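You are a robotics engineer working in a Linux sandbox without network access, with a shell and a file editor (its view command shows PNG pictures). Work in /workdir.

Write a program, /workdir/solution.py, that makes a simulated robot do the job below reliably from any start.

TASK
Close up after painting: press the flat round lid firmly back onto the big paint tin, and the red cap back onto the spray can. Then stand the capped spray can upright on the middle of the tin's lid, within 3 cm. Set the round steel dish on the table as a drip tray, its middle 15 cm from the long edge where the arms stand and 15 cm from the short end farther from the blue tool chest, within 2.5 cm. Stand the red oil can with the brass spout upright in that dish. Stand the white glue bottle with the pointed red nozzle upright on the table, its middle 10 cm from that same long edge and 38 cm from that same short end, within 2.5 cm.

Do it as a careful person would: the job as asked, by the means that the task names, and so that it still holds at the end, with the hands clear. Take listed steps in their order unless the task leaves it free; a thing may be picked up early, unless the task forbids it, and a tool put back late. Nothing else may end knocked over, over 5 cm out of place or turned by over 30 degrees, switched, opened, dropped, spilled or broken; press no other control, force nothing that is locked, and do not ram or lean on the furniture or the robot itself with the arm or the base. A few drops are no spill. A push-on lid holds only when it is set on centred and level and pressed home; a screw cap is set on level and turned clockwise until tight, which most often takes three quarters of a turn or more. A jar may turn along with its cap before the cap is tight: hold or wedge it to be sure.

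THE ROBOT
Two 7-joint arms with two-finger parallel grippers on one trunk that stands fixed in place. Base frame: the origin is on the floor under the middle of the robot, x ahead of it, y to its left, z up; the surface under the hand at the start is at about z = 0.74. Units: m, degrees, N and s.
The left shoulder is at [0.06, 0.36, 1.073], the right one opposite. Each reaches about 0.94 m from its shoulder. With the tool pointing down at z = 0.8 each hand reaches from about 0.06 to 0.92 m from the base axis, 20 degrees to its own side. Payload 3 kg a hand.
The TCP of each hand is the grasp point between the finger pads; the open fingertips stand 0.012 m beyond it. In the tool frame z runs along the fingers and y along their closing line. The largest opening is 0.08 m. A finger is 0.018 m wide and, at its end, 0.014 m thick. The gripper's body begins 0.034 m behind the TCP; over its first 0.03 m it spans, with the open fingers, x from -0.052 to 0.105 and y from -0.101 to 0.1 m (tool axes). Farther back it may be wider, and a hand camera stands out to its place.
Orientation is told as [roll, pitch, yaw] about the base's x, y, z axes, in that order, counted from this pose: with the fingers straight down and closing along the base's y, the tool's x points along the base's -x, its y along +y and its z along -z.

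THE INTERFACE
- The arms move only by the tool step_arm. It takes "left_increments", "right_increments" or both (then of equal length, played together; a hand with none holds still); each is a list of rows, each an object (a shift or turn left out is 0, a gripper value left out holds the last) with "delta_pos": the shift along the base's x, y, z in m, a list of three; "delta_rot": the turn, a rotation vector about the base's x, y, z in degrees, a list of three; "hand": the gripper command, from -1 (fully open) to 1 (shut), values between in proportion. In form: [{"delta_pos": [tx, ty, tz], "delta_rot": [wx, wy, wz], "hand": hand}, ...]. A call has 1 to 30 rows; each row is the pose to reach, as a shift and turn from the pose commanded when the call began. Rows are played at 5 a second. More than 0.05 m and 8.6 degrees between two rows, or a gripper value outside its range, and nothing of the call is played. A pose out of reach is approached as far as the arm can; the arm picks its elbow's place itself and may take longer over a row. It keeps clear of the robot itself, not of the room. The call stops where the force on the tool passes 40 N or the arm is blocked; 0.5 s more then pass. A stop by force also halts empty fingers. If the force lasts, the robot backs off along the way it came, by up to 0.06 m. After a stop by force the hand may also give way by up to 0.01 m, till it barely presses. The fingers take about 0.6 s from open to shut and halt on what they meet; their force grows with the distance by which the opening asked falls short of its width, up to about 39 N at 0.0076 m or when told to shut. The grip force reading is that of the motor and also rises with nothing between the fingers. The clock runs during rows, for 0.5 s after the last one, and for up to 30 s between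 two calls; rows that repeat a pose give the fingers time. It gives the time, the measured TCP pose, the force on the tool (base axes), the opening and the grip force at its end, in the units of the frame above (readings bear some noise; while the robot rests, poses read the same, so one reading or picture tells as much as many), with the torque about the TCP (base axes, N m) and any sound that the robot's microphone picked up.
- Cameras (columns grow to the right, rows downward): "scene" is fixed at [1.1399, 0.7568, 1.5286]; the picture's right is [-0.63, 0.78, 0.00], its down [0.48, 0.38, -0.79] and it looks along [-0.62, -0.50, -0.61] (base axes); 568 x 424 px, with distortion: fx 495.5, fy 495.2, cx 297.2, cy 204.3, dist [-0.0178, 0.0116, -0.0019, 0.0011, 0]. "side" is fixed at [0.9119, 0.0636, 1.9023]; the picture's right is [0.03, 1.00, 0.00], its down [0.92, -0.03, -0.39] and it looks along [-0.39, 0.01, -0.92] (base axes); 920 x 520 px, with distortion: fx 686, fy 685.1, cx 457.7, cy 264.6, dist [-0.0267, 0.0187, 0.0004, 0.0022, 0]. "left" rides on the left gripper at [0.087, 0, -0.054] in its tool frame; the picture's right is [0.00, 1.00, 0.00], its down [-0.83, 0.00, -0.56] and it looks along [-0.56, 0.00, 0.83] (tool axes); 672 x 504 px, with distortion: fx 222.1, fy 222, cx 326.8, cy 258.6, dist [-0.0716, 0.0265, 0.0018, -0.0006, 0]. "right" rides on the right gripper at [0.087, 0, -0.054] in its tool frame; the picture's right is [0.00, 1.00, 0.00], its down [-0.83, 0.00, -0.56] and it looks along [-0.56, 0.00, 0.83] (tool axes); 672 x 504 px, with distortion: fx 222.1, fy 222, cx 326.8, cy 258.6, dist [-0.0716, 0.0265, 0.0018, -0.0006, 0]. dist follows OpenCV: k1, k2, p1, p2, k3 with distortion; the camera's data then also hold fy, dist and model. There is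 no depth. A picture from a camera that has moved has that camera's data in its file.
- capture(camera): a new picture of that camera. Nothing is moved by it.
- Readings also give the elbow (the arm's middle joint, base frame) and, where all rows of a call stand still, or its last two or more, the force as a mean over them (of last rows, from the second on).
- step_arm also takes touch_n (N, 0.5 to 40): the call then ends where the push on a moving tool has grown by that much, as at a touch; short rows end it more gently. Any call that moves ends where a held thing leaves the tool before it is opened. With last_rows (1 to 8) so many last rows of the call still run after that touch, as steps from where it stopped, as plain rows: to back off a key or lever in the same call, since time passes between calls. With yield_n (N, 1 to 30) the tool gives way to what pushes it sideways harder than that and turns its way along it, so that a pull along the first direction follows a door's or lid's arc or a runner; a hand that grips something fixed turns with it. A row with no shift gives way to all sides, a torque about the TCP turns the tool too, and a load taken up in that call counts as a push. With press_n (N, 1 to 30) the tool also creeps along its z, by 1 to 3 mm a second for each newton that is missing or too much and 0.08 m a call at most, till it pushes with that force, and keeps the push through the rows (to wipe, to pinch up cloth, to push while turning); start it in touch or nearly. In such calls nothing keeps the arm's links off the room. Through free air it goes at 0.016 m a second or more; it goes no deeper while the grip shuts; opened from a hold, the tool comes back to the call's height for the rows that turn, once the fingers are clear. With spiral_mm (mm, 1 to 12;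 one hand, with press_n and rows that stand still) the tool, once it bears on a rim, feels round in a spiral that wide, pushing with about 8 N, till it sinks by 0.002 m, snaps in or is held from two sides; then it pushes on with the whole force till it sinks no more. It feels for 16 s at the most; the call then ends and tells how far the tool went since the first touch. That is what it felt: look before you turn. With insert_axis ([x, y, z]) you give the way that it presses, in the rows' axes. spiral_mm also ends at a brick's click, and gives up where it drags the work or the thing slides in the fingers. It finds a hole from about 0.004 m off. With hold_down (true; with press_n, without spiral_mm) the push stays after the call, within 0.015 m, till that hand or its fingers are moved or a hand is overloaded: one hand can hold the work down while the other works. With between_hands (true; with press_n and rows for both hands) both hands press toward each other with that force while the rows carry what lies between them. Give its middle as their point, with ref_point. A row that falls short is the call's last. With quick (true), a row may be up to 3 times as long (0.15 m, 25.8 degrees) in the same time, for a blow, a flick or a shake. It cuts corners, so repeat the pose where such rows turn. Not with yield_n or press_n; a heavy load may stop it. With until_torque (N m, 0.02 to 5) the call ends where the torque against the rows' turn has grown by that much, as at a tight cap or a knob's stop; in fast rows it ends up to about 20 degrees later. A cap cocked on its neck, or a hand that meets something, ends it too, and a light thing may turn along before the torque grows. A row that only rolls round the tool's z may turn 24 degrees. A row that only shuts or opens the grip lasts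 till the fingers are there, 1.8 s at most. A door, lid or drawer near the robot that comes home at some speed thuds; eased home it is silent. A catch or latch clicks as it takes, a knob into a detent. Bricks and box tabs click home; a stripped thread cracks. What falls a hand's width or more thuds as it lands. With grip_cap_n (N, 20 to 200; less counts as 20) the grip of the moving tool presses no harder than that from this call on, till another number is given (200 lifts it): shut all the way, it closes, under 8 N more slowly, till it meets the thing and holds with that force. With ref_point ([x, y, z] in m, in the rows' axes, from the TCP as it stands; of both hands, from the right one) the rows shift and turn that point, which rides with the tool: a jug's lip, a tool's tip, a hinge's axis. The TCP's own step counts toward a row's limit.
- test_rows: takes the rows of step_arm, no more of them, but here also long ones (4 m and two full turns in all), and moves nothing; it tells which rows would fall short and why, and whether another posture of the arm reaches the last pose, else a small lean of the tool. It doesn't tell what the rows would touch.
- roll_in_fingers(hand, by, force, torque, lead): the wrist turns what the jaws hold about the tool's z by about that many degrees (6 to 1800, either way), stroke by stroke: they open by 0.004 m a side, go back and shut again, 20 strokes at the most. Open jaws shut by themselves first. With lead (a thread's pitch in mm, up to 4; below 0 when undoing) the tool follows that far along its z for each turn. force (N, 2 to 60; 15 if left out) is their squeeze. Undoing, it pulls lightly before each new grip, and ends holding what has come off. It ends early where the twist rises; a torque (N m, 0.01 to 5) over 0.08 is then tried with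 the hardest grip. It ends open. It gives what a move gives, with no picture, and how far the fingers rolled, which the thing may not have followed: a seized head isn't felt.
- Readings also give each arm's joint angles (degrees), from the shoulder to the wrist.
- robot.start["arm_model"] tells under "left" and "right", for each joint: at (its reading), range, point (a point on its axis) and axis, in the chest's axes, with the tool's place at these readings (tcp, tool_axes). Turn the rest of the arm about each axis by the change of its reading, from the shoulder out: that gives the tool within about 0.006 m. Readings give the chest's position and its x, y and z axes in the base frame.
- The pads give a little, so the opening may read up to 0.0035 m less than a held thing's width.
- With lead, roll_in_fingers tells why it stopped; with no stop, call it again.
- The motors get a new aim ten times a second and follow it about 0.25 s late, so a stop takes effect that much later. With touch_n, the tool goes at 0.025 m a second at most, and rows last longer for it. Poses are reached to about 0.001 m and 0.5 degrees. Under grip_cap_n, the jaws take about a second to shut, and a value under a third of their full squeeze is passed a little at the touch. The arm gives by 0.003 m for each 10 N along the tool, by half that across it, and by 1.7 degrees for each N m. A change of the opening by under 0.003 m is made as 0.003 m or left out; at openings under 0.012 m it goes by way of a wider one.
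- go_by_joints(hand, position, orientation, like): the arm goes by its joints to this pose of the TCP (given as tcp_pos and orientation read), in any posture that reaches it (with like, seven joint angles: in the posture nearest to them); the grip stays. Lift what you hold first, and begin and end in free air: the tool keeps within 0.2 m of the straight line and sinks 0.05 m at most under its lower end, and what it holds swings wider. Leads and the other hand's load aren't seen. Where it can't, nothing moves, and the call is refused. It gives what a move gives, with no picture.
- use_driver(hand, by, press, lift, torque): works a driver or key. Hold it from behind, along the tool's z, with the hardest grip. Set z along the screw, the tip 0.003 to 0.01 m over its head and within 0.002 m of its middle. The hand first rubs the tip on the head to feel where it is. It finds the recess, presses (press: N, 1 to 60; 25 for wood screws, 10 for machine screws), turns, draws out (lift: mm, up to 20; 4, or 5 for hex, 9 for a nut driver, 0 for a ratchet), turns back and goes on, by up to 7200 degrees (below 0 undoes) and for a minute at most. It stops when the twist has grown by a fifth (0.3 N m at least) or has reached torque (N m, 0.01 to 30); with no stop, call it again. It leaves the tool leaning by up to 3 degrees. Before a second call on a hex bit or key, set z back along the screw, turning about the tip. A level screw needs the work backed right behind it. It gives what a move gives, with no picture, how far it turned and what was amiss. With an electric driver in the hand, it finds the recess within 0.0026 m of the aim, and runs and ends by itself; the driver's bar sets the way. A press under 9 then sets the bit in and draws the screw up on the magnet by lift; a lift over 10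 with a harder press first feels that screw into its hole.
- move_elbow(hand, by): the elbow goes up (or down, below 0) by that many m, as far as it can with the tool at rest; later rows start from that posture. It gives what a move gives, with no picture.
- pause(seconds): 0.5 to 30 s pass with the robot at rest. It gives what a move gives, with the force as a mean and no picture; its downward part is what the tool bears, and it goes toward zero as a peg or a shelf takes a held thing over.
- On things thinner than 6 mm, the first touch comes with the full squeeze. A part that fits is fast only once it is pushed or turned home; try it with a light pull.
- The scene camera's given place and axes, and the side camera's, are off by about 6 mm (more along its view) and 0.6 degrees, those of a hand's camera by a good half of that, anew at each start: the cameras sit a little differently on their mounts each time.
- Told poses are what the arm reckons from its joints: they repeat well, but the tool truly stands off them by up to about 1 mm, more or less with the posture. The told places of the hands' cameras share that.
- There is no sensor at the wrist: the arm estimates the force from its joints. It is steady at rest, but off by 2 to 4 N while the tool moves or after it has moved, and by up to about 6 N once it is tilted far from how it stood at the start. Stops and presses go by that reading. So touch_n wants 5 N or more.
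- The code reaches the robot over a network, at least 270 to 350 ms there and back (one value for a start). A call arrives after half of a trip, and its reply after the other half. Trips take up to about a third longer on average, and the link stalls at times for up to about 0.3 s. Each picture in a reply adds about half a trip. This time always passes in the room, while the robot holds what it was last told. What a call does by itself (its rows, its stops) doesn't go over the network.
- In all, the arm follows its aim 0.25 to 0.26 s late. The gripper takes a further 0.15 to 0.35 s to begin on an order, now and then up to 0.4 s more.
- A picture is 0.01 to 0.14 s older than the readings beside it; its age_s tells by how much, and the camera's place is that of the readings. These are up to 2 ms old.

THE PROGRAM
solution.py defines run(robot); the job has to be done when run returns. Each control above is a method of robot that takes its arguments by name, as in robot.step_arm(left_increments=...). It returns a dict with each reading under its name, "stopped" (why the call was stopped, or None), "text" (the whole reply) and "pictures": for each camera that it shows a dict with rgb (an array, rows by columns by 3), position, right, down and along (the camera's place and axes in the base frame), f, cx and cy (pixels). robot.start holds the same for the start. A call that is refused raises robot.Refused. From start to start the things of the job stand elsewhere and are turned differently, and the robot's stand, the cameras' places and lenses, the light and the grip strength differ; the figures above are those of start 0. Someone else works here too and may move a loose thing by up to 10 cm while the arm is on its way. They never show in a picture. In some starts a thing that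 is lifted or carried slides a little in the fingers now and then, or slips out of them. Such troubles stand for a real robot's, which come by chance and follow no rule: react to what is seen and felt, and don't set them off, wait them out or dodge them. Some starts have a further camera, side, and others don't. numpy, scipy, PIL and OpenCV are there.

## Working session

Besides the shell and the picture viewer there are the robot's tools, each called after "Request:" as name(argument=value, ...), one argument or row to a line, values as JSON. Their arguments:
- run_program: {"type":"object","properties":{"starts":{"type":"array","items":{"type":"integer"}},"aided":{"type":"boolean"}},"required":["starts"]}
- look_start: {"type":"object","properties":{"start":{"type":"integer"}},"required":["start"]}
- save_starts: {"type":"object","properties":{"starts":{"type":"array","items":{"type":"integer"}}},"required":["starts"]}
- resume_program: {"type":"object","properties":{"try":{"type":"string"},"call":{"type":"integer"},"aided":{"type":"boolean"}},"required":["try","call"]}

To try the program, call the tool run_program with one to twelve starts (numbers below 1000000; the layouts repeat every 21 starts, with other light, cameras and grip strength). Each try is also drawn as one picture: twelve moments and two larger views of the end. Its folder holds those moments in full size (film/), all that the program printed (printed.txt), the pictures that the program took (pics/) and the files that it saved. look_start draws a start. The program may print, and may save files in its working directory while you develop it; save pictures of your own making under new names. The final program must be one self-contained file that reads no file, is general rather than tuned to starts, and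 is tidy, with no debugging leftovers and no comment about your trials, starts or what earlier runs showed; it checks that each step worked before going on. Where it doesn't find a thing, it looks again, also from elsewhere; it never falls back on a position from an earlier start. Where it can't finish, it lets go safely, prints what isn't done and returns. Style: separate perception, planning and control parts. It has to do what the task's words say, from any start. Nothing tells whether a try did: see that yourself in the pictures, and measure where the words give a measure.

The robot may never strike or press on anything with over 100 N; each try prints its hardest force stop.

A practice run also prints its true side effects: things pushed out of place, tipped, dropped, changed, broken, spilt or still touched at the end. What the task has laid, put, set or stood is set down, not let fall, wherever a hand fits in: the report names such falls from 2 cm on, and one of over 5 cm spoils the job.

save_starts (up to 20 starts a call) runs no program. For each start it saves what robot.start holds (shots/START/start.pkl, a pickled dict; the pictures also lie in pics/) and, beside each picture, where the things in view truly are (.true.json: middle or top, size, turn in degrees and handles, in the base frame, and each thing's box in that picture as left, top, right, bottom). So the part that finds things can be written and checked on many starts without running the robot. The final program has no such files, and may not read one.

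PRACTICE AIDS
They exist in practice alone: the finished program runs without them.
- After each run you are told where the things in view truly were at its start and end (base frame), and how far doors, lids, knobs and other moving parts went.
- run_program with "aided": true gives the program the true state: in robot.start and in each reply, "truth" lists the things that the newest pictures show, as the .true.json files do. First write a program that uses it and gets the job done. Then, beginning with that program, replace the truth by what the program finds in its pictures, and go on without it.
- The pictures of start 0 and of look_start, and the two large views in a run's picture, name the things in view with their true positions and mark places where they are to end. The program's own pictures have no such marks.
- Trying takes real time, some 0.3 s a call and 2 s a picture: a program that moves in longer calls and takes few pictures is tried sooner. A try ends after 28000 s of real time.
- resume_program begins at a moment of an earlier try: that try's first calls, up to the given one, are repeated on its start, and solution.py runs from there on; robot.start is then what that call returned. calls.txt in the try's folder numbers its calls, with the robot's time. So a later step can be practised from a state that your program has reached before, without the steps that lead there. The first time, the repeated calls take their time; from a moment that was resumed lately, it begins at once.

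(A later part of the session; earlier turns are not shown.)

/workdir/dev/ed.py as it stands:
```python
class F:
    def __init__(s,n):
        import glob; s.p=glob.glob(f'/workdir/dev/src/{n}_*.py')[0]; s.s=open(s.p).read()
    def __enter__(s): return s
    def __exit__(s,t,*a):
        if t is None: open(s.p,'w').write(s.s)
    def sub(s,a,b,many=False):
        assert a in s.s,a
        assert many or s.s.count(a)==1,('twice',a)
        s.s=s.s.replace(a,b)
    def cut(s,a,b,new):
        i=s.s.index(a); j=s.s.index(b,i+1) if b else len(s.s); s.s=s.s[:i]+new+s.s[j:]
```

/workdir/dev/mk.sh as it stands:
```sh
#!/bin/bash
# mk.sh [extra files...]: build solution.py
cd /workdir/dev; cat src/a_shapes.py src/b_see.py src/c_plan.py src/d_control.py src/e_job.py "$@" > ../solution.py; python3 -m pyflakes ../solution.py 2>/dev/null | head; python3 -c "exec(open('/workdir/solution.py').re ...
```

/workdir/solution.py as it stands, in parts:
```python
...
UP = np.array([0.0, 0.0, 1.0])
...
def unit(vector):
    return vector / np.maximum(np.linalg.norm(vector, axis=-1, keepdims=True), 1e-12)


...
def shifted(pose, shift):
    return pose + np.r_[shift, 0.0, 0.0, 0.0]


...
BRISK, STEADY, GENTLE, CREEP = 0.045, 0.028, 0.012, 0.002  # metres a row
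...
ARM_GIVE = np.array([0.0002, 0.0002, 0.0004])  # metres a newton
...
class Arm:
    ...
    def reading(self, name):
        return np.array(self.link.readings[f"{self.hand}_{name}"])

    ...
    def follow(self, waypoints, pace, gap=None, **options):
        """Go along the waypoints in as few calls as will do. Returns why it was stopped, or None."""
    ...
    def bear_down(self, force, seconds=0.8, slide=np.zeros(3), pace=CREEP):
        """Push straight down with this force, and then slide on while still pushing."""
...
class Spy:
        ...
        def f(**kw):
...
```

```bash
cd /workdir/dev; python3 - <<'E'
from ed import F
with F('d') as f:
    f.sub('''    def press_home(self, forces):''','''    def rub(self, force, slide):
        """From a touch, sink until the push is about this force, and slide on at that height."""
        pressed = shifted(self.aim, -max(0.0, force - self.reading("ft_force")[2]) * ARM_GIVE * UP)
        self.follow([pressed, shifted(pressed, slide)], CREEP)

    def press_home(self, forces):''')
with F('e') as f:
    f.sub('''            arm.bear_down(8, 0.6, slide + 0.002 * unit(slide))
''','''            arm.rub(8, slide + min(0.002, 0.3 * np.linalg.norm(slide)) * unit(slide))
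''')
E
./mk.sh; awk 'length>120' ../solution.py | wc -l; cat src/b_see.py
```

```text
1939 ../solution.py
0
# ======================================================================================
# Perception
# ======================================================================================

TINTS = ("red", "sage", "green", "brass")

# What each thing looks like: profiles turned about its axis, from the foot up and round the top.
# A row is (radius, height, colour of the band up to the next row), in mm. Colours outside TINTS
# say only where there is an edge. Each profile comes with the share to which it is flattened.
TIN_WALL = [(73.5, 3, "label"), (73.5, 125, "?"), (73.5, 139, "green"), (73.7, 151.5, "steel"), (74.3, 155.5, "steel")]
CAN_WALL = [(0, 4, "steel"), (32, 4, "label"), (32, 120, "?"), (32, 131, "red"), (32, 144.5, "steel")]
PROFILES = {
    "tin": [(1, TIN_WALL + [(67.7, 155, "steel"), (68, 134, "sage"), (0, 134, "")])],
    "lid": [(1, [(72.5, 1, "steel"), (71.5, 3, "steel"), (64, 2.5, "face"), (22.5, 2, "sage"), (0, 2, "")])],
    "closed tin": [(1, TIN_WALL + [(71.5, 160.5, "steel"), (64, 160, "face"), (22.5, 159.5, "sage"), (0, 159.5, "")])],
    "cap": [(1, [(0, 0, "red"), (32.3, 0, "red"), (32, 47.5, "red"), (29.2, 51, "red"), (0, 51, "")])],
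    "can": [(1, CAN_WALL + [(31.7, 147, "steel"), (23, 161, "steel"), (15, 166, "steel"), (7.5, 166, "steel"),
                            (7.5, 178.5, "steel"), (0, 178.5, "")])],
    "capped can": [(1, CAN_WALL[:4] + [(32.3, 148, "red"), (32, 195.5, "red"), (29.2, 199, "red"), (0, 199, "")])],
    "dish": [(1, [(62.5, 6, "steel"), (73.5, 38, "steel"), (75, 41, "steel"), (71.7, 41, "steel"),
                  (63, 11, "floor"), (0, 11, "")])],
    "oil": [(1, [(0, 1, "red"), (38.3, 1, "red"), (38.3, 68, "red"), (19, 98, "brass"), (20, 99, "brass"),
                 (19.5, 110, "brass"), (8.5, 114, "brass"), (8, 130, "")])],
    "glue": [(0.64, [(33.3, 2.5, "white"), (33.5, 13, "label"), (33.7, 84, "white"), (34, 95, "white"),
                     (17.5, 125, "?"), (14, 130, "")]),
             (1, [(14.3, 133, "red"), (14, 148.5, "red"), (7, 150, "red"), (3, 175, "")])],
}
SPOUT_RADIUS = 0.004
TINT_AXES = np.array([(2, -1, -1), (-5, 9, -4), (-4, 7, -3), (2, 1, -3)])
TINT_WEIGHT = {"tin": 1, "lid": 6, "closed tin": 4, "cap": 1, "can": 3, "capped can": 2, "dish": 1, "oil": 1, "glue": 4}
# The least likeness that counts as seeing a thing.
FAIR_LIKENESS = {"tin": 0.36, "lid": 0.45, "closed tin": 0.28, "cap": 0.55, "can": 0.33, "capped can": 0.42,
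                 "dish": 0.42, "oil": 0.35, "glue": 0.33}

MAP_LOW, MAP_HIGH, MAP_STEP = np.array([0.1, -1.7]), np.array([1.7, 1.7]), 0.004
REACH = 1.0

# How far a fit may shift (x, y, z) and turn (radians about x, y, z) what it fits.
STANDING = (0.02, 0.02, 1e-6, 1e-6, 1e-6, 0.3)
LOOSE = (0.002, 0.002, 0.002, 0.02, 0.02, 0.02)
MOUNT_PLAY = np.array([0.003, 0.003, 0.004, 0.006, 0.006, 0.006])


def ramp(value, low, high):
    return np.clip((value - low) / (high - low), 0, 1)


def sample(image, pixels):
    """The image's values at these (column, row) places, interpolated."""
    flat = pixels.reshape(-1, 2).astype(np.float32)
    padded = np.resize(flat, (len(flat) // 1024 + 1, 1024, 2))
    values = cv2.remap(image, padded, None, cv2.INTER_LINEAR, borderMode=cv2.BORDER_REPLICATE)
    return values.reshape(-1, *image.shape[2:])[:len(flat)].reshape(pixels.shape[:-1] + image.shape[2:])


def white_of(rgb):
    """The colour of the lit table: the lightest and coolest of the smooth, nearly grey areas."""
    small = cv2.resize(rgb, None, fx=0.25, fy=0.25, interpolation=cv2.INTER_AREA).astype(np.float32)
    level = small.max(2)
    rough = cv2.morphologyEx(level, cv2.MORPH_GRADIENT, np.ones((3, 3)))
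    plain = (rough < 0.1 * level + 4) & (level < 252) & (small.min(2) > 0.8 * level)
    greys = small[plain] if plain.any() else small.reshape(-1, 3)
    coolness = greys[:, 2] - 0.5 * greys[:, 0]
    return np.median(greys[coolness >= np.percentile(coolness, 80)], axis=0)


@dataclass(eq=False)
class Camera:
    """What is learnt about a camera: its whites, and its shift and turn (radians) on its mount."""
    whites: list = field(default_factory=list)
    offset: np.ndarray = field(default_factory=lambda: np.zeros(6))


class View:
    """One picture: its geometry, its colours, the directions of its edges and what the robot hides."""

    def __init__(self, picture, camera, on_hand, robot_balls):
        self.camera, self.on_hand = camera, on_hand
        self.told_eye = np.array(picture["position"])
        self.told_axes = Rotation.from_matrix([picture[key] for key in ("right", "down", "along")]).as_matrix()
        self.focal = np.array([picture["f"], picture.get("fy", picture["f"])])
        self.centre = np.array([picture["cx"], picture["cy"]])
        self.distortion = picture.get("dist", [0.0] * 5)
        camera.whites.append(white_of(picture["rgb"]))
        self.colours = cv2.GaussianBlur(picture["rgb"] / np.median(camera.whites, axis=0), (0, 0), 0.7)
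        self.colours = self.colours.astype(np.float32)
        self.tints = self.find_tints()
        self.grain = self.find_grain()
        self.clear = self.find_clear(robot_balls)

    def find_tints(self):
        red, green, blue = cv2.split(cv2.GaussianBlur(self.colours, (0, 0), 0.7))
        level = np.maximum(np.maximum(red, green), blue) + 0.05
        warm, yellow = (red - green) / level, (green - blue) / level
        return np.dstack([
            ramp(warm, 0.2, 0.45) * ramp(yellow, 0.2, 0.1),
            ramp(warm, -0.02, -0.07) * ramp(yellow, 0.03, 0.08) * ramp(warm, -0.28, -0.18) * ramp(level, 0.25, 0.4),
            ramp(warm, -0.05, -0.15) * ramp(yellow, 0.05, 0.15),
            ramp(yellow, 0.15, 0.24) * ramp(warm, 0.05, 0.12) * ramp(warm, 0.42, 0.3)])

    def find_grain(self):
        """The edges' direction as a doubled angle, with a length near 1 on a clean edge."""
        across, down = (cv2.Sobel(self.colours, cv2.CV_32F, *order, scale=1 / 8) for order in ((1, 0), (0, 1)))
        xx, xy, yy = (cv2.GaussianBlur((a * b).sum(2), (0, 0), 1.5)
                      for a, b in ((across, across), (across, down), (down, down)))
        return np.dstack([xx - yy, 2 * xy]) / (xx + yy + 1e-3)[..., None]

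    def find_clear(self, robot_balls):
        """How far each pixel sees before it meets the robot."""
        clear = np.zeros(self.colours.shape[:2], np.float32)
        clear[3:-3, 3:-3] = 10
        if self.on_hand:
            clear[int(self.centre[1] + 0.74 * self.focal[1]):] = 0
        pixels, depths = self.project(robot_balls[:, :3])
        ranges, robot = np.linalg.norm(robot_balls[:, :3] - self.eye, axis=1), clear.copy()
        for ball in np.argsort(-ranges):
            if depths[ball] > 1.5 * robot_balls[ball, 3] and pixels[ball, 0] > -1e3:
                radius = self.focal[0] * robot_balls[ball, 3] * ranges[ball] / depths[ball] ** 2
                cv2.circle(robot, tuple(map(int, pixels[ball])), int(radius) + 4, ranges[ball], cv2.FILLED)
        return np.minimum(clear, robot)

    @property
    def eye(self):
        return self.told_eye + self.camera.offset[:3] @ self.told_axes

    def project(self, points):
        """Pixels and depths; what lies behind the camera or far outside its view lands far off."""
        axes = Rotation.from_rotvec(-self.camera.offset[3:]).as_matrix() @ self.told_axes
        local = (points - self.eye) @ axes.T
        depth = np.maximum(local[..., 2], 1e-3)
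        x, y = local[..., 0] / depth, local[..., 1] / depth
        k1, k2, p1, p2, k3 = self.distortion
        r2 = x * x + y * y
        scale = 1 + r2 * (k1 + r2 * (k2 + r2 * k3)) + 2 * (p1 * y + p2 * x)
        pixels = np.stack([x * scale + p2 * r2, y * scale + p1 * r2], axis=-1) * self.focal + self.centre
        pixels[r2 > 5] = -1e4
        return pixels, depth

    def sees(self, points, pixels):
        return sample(self.clear, pixels) > np.linalg.norm(points - self.eye, axis=-1)

    def trace(self, points, tangents):
        """For points on edges: pixels, the edges' outward normals, pixels per metre, and which are in view."""
        pixels, depth = self.project(points)
        run = unit(self.project(points + 1e-3 * tangents)[0] - pixels)
        return pixels, run[..., ::-1] * [-1, 1], self.focal[0] / depth, self.sees(points, pixels)

    def edge_evidence(self, pixels, normals, reach, tints):
        """From -1 to 1: how much these look like edges, with the given tint (-1: any) on the inner side."""
        step = normals * reach[..., None]
        change = sample(self.tints, pixels - step) - sample(self.tints, pixels + step)
        tinted = np.take_along_axis(change, np.maximum(tints, 0)[..., None], axis=-1)[..., 0]
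        grain, x, y = sample(self.grain, pixels), normals[..., 0], normals[..., 1]
        return np.where(tints >= 0, tinted, grain[..., 0] * (x * x - y * y) + grain[..., 1] * 2 * x * y)


def band_edges(rows, index, eyes, spacing):
    """The two sides and the two rims of one band of a profile: (points, tangents, seen) for each."""
    def facing(band, rays):
        (r0, z0), (r1, z1) = rows[band][:2], rows[band + 1][:2]
        return (z1 - z0) * ((eyes * rays).sum(-1) - r0) > (r1 - r0) * (eyes[..., 2] - z0)

    (r0, z0, colour), (r1, z1, _) = rows[index:index + 2]
    if z1 - z0 > 0.004:
        count = int(np.ceil(np.hypot(r1 - r0, z1 - z0) / spacing))
        shares = ((np.arange(count) + 0.5) / count)[:, None]
        cosine = (r0 + (r1 - r0) / (z1 - z0) * (eyes[..., 2] - z0)) / (np.hypot(eyes[..., 0], eyes[..., 1]) + 1e-9)
        for side in (1, -1):
            rays = heading(bearing(eyes) + side * np.degrees(np.arccos(np.clip(cosine, -1, 1))))
            slope = (r1 - r0) * rays + (z1 - z0) * UP
            yield r0 * rays + z0 * UP + shares * slope, side * unit(slope), np.abs(cosine) < 0.95
    for radius, z, neighbour, side in ((r0, z0, index - 1, 1), (r1, z1, index + 1, -1)):
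        if radius > 0.005:
            count = max(6, int(2 * np.pi * radius / spacing))
            rays = heading(np.arange(count) * 360 / count)[None]
            seen = facing(index, rays)
            if 0 <= neighbour < len(rows) - 1:
                other = rows[neighbour][2]
                if other == colour or "?" in (colour, other) or (colour not in TINTS and (other in TINTS or side < 0)):
                    seen &= ~facing(neighbour, rays)
            yield radius * rays + z * UP, side * np.cross(UP, rays), seen


def outline(name, eyes, spacing):
    """A thing's edges in its own frame, seen from each of the eyes: points, tangents, tints and which show."""
    pieces = []
    eyes = eyes[:, None]
    for flatness, profile in PROFILES[name]:
        rows, squash = [(r / 1000, z / 1000, colour) for r, z, colour in profile], np.array([1, flatness, 1])
        rim_radius, rim_height, _ = max(reversed(rows), key=lambda row: row[1])
        for index, (_, z, colour) in enumerate(rows[:-1]):
            for points, tangents, seen in band_edges(rows, index, eyes / squash, spacing):
                if max(row[1] for row in rows[:index + 1]) == rim_height:
                    share = (rim_height - points[..., 2:]) / np.maximum(eyes[..., 2:] - points[..., 2:], 1e-6)
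                    through_mouth = level_distance(points, share * (points - eyes)) < rim_radius + 0.001
                    seen = seen & (through_mouth | (share[..., 0] == 0))
                pieces.append((points * squash, tangents * squash, colour, seen))
    if name == "oil":
        line = spread_line(np.c_[SPOUT[:, 0], 0 * SPOUT[:, 0], SPOUT[:, 1]], spacing)
        middles, runs = (line[1:] + line[:-1]) / 2, unit(np.diff(line, axis=0))
        aside = unit(np.cross(runs, eyes - middles))
        pieces += [(middles + side * SPOUT_RADIUS * aside, side * runs, "brass", True) for side in (1, -1)]
    columns = [[], [], [], []]
    for points, tangents, colour, seen in pieces:
        shape = (len(eyes), points.shape[-2])
        tint = TINTS.index(colour) if colour in TINTS else -1
        for column, value, tail in zip(columns, (points, tangents, tint, seen), ((3,), (3,), (), ())):
            column.append(np.broadcast_to(value, shape + tail))
    return [np.concatenate(column, axis=1) for column in columns]


def spread_line(line, spacing):
    lengths = np.r_[0, np.cumsum(np.linalg.norm(np.diff(line, axis=0), axis=1))]
    stations = np.linspace(0, lengths[-1], 2 + int(lengths[-1] / spacing))
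    return np.stack([np.interp(stations, lengths, column) for column in line.T], axis=1)


def hidden(points, eye, things):
    """Which of the points lie behind one of the things, seen from the eye."""
    rays, ranges = unit(points - eye), np.linalg.norm(points - eye, axis=1)
    behind = np.zeros(len(points), bool)
    for a, b, radius in (rod for thing in things for rod in thing.rods()):
        middle, axis, half = (a + b) / 2 - eye, unit(b - a), np.linalg.norm(b - a) / 2
        near = np.flatnonzero((rays @ middle) ** 2 > middle @ middle - half ** 2 - radius ** 2)
        rise, height = rays[near] @ axis + 1e-9, middle @ axis
        slant = np.maximum(1 - rise ** 2, 1e-9)
        closest = (rays[near] @ middle - rise * height) / slant
        chord = np.sqrt(np.maximum(closest ** 2 - (middle @ middle - height ** 2 - radius ** 2) / slant, 0))
        enters = np.maximum(closest - chord, height / rise - half / np.abs(rise))
        leaves = np.minimum(closest + chord, height / rise + half / np.abs(rise))
        behind[near] |= np.maximum(enters, 0) < np.minimum(leaves, ranges[near] - 0.002)
    return behind


def likeness(views, name, feet, axes, others=(), spacing=0.03, reach=0.005):
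    """For each pose of a thing: how well the views show it there (0 to 1), and how many outlines' worth they see."""
    total, sight = np.zeros((2, len(feet)))
    for view in views:
        points, tangents, tints, seen = outline(name, np.einsum("hi,hij->hj", view.eye - feet, axes), spacing)
        pose = np.nonzero(seen)[0]
        points, tangents = ((part @ axes.transpose(0, 2, 1))[seen] for part in (points, tangents))
        pixels, normals, scale, in_view = view.trace(points + feet[pose], tangents)
        if others:
            in_view &= ~hidden(points + feet[pose], view.eye, others)
        evidence = view.edge_evidence(pixels, normals, np.maximum(reach * scale, 2), tints[seen])
        weights = np.where(tints[seen] >= 0, TINT_WEIGHT[name], 1)
        weights = in_view * weights / np.bincount(pose, weights, len(feet))[pose]
        total += np.bincount(pose, weights * evidence, len(feet))
        sight += np.bincount(pose, weights, len(feet))
    return total / (0.85 * sight + 0.15 * len(views)), sight


@dataclass(frozen=True, eq=False)
class Edges:
    """Edges found in a view: the thing's own points, the pixels they were seen at, normals and weights."""
    view: View
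    name: str
    points: np.ndarray
    pixels: np.ndarray
    normals: np.ndarray
    weights: np.ndarray


def find_edges(view, thing, others, slack):
    """Slide the thing's outline over the picture by up to slack, then snap each point to its edge."""
< truncated lines 268-316 >
...)[0]
        pull = ((pixels[1:] - pixels[0]) * edges.normals).sum(2).T / 1e-4
        rate = np.zeros((len(arms), 6 * len(columns)))
        if edges.name in columns:
            rate[:, columns[edges.name]] = np.hstack([pull, np.cross(arms, pull)])
        if view.camera in columns:
            swing = np.cross(thing.foot + arms - view.eye, pull)
            rate[:, columns[view.camera]] = -np.hstack([pull @ view.told_axes.T, swing @ view.told_axes.T])
        rates.append(rate)
        misses.append(((edges.pixels - pixels[0]) * edges.normals).sum(1))
        weights.append(edges.weights * 40 / (40 + edges.weights.sum()))
    rates, misses, weights = np.vstack(rates), np.concatenate(misses), np.concatenate(weights)
    stiffness = np.concatenate([*freedoms.values(), *(MOUNT_PLAY for _ in cameras)]) ** -2.0
    bias = np.concatenate([np.zeros(6 * len(freedoms)), *(camera.offset for camera in cameras)])
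    change = np.zeros(len(bias))
    for tolerance in (4, 2, 1, 0.7, 0.7):
        weighted = rates.T * weights / (1 + ((misses - rates @ change) / tolerance) ** 2)
        change = np.linalg.solve(weighted @ rates + np.diag(stiffness), weighted @ misses - stiffness * bias)
    for camera in cameras:
        camera.offset = camera.offset + change[columns[camera]]
    for name in freedoms:
        shift, turn = change[columns[name]].reshape(2, 3)
        things[name] = Thing(name, things[name].foot + shift, turned(np.degrees(turn)) @ things[name].axes)


def fit(views, things, freedoms, cameras=()):
    """Fit the things named in freedoms to the views; changes things in place."""
    for slack in (0.008, 0.004, 0.002, 0.001):
        found = [find_edges(view, things[name], [thing for thing in things.values() if thing.name != name],
                            slack * (1 if view.on_hand or not cameras else 3))
                 for view in views for name in freedoms]
        found = [edges for edges in found if edges is not None]
        if found:
            adjust(found, things, freedoms, cameras)


def lattice(low, high, step):
    """Places on the table's plane, as rows by columns."""
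    xs, ys = (np.arange(low[axis], high[axis] + step / 2, step) for axis in (0, 1))
    return np.stack(np.meshgrid(xs, ys, TABLE_Z, indexing="ij"), axis=-1)[:, :, 0]


def places_around(middle, radius, step):
    return at_height(lattice(middle - radius, middle + radius, step).reshape(-1, 3), middle[2])


def best_matches(views, name, feet, stances, others=()):
    """Of the poses (feet with their axes), those that the views show best: in that order, and well apart."""
    scores = np.concatenate([likeness(views, name, feet[first:first + 1000], stances[first:first + 1000], others)[0]
                             for first in range(0, len(feet), 1000)])
    while np.isfinite(scores.max()):
        best = np.argmax(scores)
        yield Thing(name, feet[best], stances[best])
        scores[np.linalg.norm(feet - feet[best], axis=1) < 0.02] = -np.inf


def pairings(feet, stances):
    return np.repeat(feet, len(stances), axis=0), np.tile(stances, (len(feet), 1, 1))


def search(views, name, feet, stances, others=()):
    """The best matches of any foot with any stance; a thing that is not round is then also turned about its axis."""
    for thing in best_matches(views, name, *pairings(feet, stances), others) if len(feet) else ():
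        if name in ("oil", "glue"):
            turns = pairings(places_around(thing.foot, 0.004, 0.004), thing.axes @ all_round(4))
            thing = next(best_matches(views, name, *turns, others))
        yield thing


def mosaic(views, measure, things=()):
    """A measure of the colours, laid out over the table's plane and averaged over the views that see each place."""
    places = lattice(MAP_LOW, MAP_HIGH, MAP_STEP)
    total, count = np.zeros((2, *places.shape[:2]))
    for view in views:
        pixels = view.project(places)[0]
        seen = view.sees(places, pixels)
        seen[seen] = ~hidden(places[seen], view.eye, things)
        colours = sample(view.colours, pixels)
        level = colours.max(2)
        total += seen * measure(colours / (level[..., None] + 0.05), level)
        count += seen
    return total / np.maximum(count, 1)


def find_table(views):
    """The table's near long edge and its short end away from the blue tool chest, or None."""
    places = lattice(MAP_LOW, MAP_HIGH, MAP_STEP).reshape(-1, 3)
    bare = mosaic(views, lambda hue, level: ramp(level * hue.min(2), 0.2, 0.9))
    blue = mosaic(views, lambda hue, level: ramp(hue[..., 2] - hue[..., 1], 0.2, 0.3) * ramp(level, 0.7, 0.55))
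    blue = ndimage.gaussian_filter(blue, 0.04 / MAP_STEP)
    slope = np.stack([ndimage.gaussian_filter(bare, 1, order).ravel() for order in ((1, 0), (0, 1))], axis=1)
    steep = np.linalg.norm(slope, axis=1) > 0.03

    def border(way):
        """The line across this way where the bare table begins: the length seen of it, and how far out it lies."""
        rise, stations = np.histogram(places[steep] @ way, 4000, (-2, 2), weights=slope[steep] @ way[:2] * MAP_STEP)
        rise = ndimage.gaussian_filter1d(rise, 4) * 15
        return rise.max(), stations[np.argmax(rise)] + 0.0005

    inward = max(heading(np.arange(-20, 20, 0.1)), key=border)
    ends = [(along, *border(along)) for along in (np.cross(UP, inward), np.cross(inward, UP))]
    along, end_seen, end = max(ends, key=lambda option: places[np.argmax(blue)] @ option[0] - option[2])
    edge_seen, edge = border(inward)
    if edge_seen < 0.4 or end_seen < 0.15 or blue.max() < 0.05:
        return None
    return Table(edge * inward + end * along + TABLE_Z * UP, inward, along)


def find_clutter(views, table, things):
    """A map of the distance to whatever else lies on the table: what is darker or more coloured than a shadow."""
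    places = lattice(MAP_LOW, MAP_HIGH, MAP_STEP)
    marked = mosaic(views, lambda hue, level: (level < 0.3) | (np.ptp(hue, axis=2) > 0.35), things) > 0.45
    marked &= np.minimum(*table.measure(places)) > 0.01
    for thing in things:
        marked &= level_distance(places, thing.foot) > radius_of(thing.name) + 0.012
    return (ndimage.distance_transform_edt(~marked) * MAP_STEP - 0.004).astype(np.float32)


class World:
    """What is known about the table and the things on it."""

    def __init__(self):
        self.things, self.lost = {}, {}
        self.unconfirmed = set()
        self.table, self.clutter = None, np.ones((2, 2), np.float32)

    def thing(self, name):
        if name not in self.things:
            raise Trouble(f"there is no {name} in sight")
        return self.things[name]

    def others(self, name):
        return [thing for thing in self.things.values() if thing.name != name]

    @property
    def obstacles(self):
        return {**self.lost, **self.things}

    def believe(self, thing):
        self.things[thing.name] = thing
        self.lost.pop(thing.name, None)
        self.unconfirmed.discard(thing.name)

    def lose(self, name):
        """Stop trusting where a thing is; until it is found, its last place still counts as taken."""
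        self.lost[name] = self.things.pop(name)

    def join(self, whole, body, cover):
        self.believe(replace(self.things.pop(body), name=whole))
        del self.things[cover]

    def split(self, whole, body, cover):
        if last := self.things.pop(whole, None) or self.lost.pop(whole, None):
            self.lost.update({name: replace(last, name=name) for name in (body, cover)})

    def seat(self, name):
        """Where the foot of this thing belongs on its support."""
        support, height, _ = SEATS[name]
        return self.thing(support).point(0, height)

    def clutter_distance(self, points):
        return sample(self.clutter, (points[..., 1::-1] - MAP_LOW[::-1]) / MAP_STEP)

    def discover(self, views):
        """Find the table and the things, and tune the cameras by them. Returns whether all were found."""
        self.things, self.lost, self.table = {}, {}, find_table(views)
        if self.table is None:
            return False
        middle = self.table.place(0.3, 0.5)
        for name in ("lid", "tin", "oil", "can", "glue", "cap", "dish"):
            self.things[name] = next(search(views, name, self.standing_places(name, middle, 0.75, 0.008), [np.eye(3)]))
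        cameras = list(dict.fromkeys(view.camera for view in views))
        fit(views, self.things, dict.fromkeys(self.things, STANDING), cameras)
        for name in [name for name, thing in self.things.items() if self.rate(views, thing)[0] < 1]:
            self.lose(name)
        self.table = find_table(views) or self.table
        self.clutter = find_clutter(views, self.table, self.things.values())
        return not self.lost

    def table_places(self, middle, radius, step):
        places = at_height(places_around(middle, radius, step), TABLE_Z)
        return places[(np.minimum(*self.table.measure(places)) > 0) & (places[:, 0] < REACH)]

    def standing_places(self, name, middle, radius, step):
        """Where near middle a thing could stand: on a free part of the table, or on its support."""
        feet = self.table_places(middle, radius, step)
        for other in self.others(name):
            apart = level_distance(feet, other.foot)
            support, height, seat_radius = SEATS.get(name, (None, 0, 0))
            seated = (apart < seat_radius) & (other.name == support)
            feet[seated, 2] = other.foot[2] + height
            if other.foot[2] < TABLE_Z + 0.005:
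                feet = feet[seated | (apart > radius_of(name) + radius_of(other.name) - 0.02)]
        return feet

    def note_standing(self, thing):
        """Expect a thing just let go to have settled upright on what is under it."""
        foot = next(iter(self.standing_places(thing.name, thing.foot, 0, 1)), thing.foot)
        self.believe(Thing(thing.name, foot, turned(thing.righting) @ thing.axes))
        self.unconfirmed.add(thing.name)

    def rate(self, views, thing):
        """How well the views show the thing (1 or more: it is there), and how much of it they see."""
        score, sight = likeness(views, thing.name, thing.foot[None], thing.axes[None], self.others(thing.name),
                                spacing=0.008, reach=0.004)
        return score[0] / FAIR_LIKENESS[thing.name], sight[0]

    def refined(self, views, guess, freedom=None):
        """The guess fitted to the views, and its rating."""
        things = {**self.things, guess.name: guess}
        fit(views, things, {guess.name: freedom or (STANDING if guess.tilt < 1 else LOOSE)})
        return things[guess.name], self.rate(views, things[guess.name])[0]

    def adopt(self, options, least_rating=1.0):
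        """Believe the best rated of the options, if it is good enough; the first one has the benefit of the doubt."""
        thing, rating = max(options, key=lambda option: option[1] + 0.15 * (option is options[0]))
        if rating >= least_rating:
            self.believe(thing)
        return rating >= least_rating

    def candidates(self, views, name, feet, stances):
        """The few likeliest of these poses, each refined and rated."""
        guesses = search(views, name, feet, stances, self.others(name))
        return [self.refined(views, guess) for guess in itertools.islice(guesses, 3)]

    def standing_near(self, views, name, middle, radius):
        return self.candidates(views, name, self.standing_places(name, middle, radius, 0.006), [np.eye(3)])

    def refresh(self, views, focus, held=None):
        """Measure the things in focus anew, and follow any other that has been moved.

        It is trouble if a thing in focus is gone. One that was seen in its place before, and that
        is now hidden or shows only faintly, is taken to be there still.
        """
        gone = []
        for name in sorted(self.things.keys() - {held}, key=lambda name: (name not in focus, name in SEATS, name)):
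            thing = self.things[name]
            rating, sight = self.rate(views, thing)
            in_view = sight > 0.6
            if name in focus or (rating < 1 and in_view):
                stay = self.refined(views, thing) if name in focus else (thing, rating)
                found = self.adopt([stay, *self.standing_near(views, name, thing.foot, 0.14)])
                if name in focus and not found and (name in self.unconfirmed or (in_view and stay[1] < 0.7)):
                    gone.append(name)
        for name in gone:
            self.lose(name)
        if gone:
            raise Trouble(f"not seen where expected: the {', the '.join(gone)}")

    def refresh_held(self, views, name, pose):
        """Measure how a thing lies in the tool at this pose. Returns whether it was seen.

        Most likely it has slid and swung between the pads; failing that, any turn is tried.
        """
        thing, closing = self.things[name], tool_axes(pose)[:, 1]
        slides = np.array([down * UP + ahead * unit(np.cross(UP, closing))
                           for down in np.arange(-0.036, 0.01, 0.004) for ahead in np.arange(-0.016, 0.017, 0.004)])
        swings = turned(np.outer(np.arange(-60, 61, 4), closing))
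        any_turns = turned(list(itertools.product(range(-80, 81, 8), repeat=3)))
        unmoved = self.refined(views, thing, LOOSE)
        for shifts, turns in (pairings(slides, swings), pairings(np.zeros((1, 3)), any_turns)):
            feet = pose[:3] + turns @ (thing.foot - pose[:3]) + shifts
            guesses = itertools.islice(best_matches(views, name, feet, turns @ thing.axes, self.others(name)), 2)
            if self.adopt([unmoved, *(self.refined(views, guess, LOOSE) for guess in guesses)]):
                return True
        return False

    def fallen_near(self, views, name, middle, radius):
        """Candidates that lie on the table or sit askew on their support."""
        feet = self.table_places(middle, radius, 0.01) + radius_of(name) * PROFILES[name][0][0] * UP
        options = self.candidates(views, name, feet, all_round(10) @ turned([90, 0, 0]))
        if name in ("cap", "oil") and SEATS[name][0] in self.things:
            for tilt in (12, 24, 38):
                feet = places_around(self.seat(name), 0.06, 0.006) + radius_of(name) * np.sin(np.radians(tilt)) * UP
                options += self.candidates(views, name, feet, all_round(30) @ turned([tilt, 0, 0]))
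        return options

    def seek(self, views, name, radius, least_rating):
        """Look for a lost thing around where it was last, standing or fallen. Returns whether it was found."""
        last = self.lost[name]
        options = [self.refined(views, last), *self.standing_near(views, name, last.foot, radius)]
        if name not in ("tin", "closed tin", "lid", "dish"):
            options += self.fallen_near(views, name, last.foot, radius)
        return self.adopt(options, least_rating)
```

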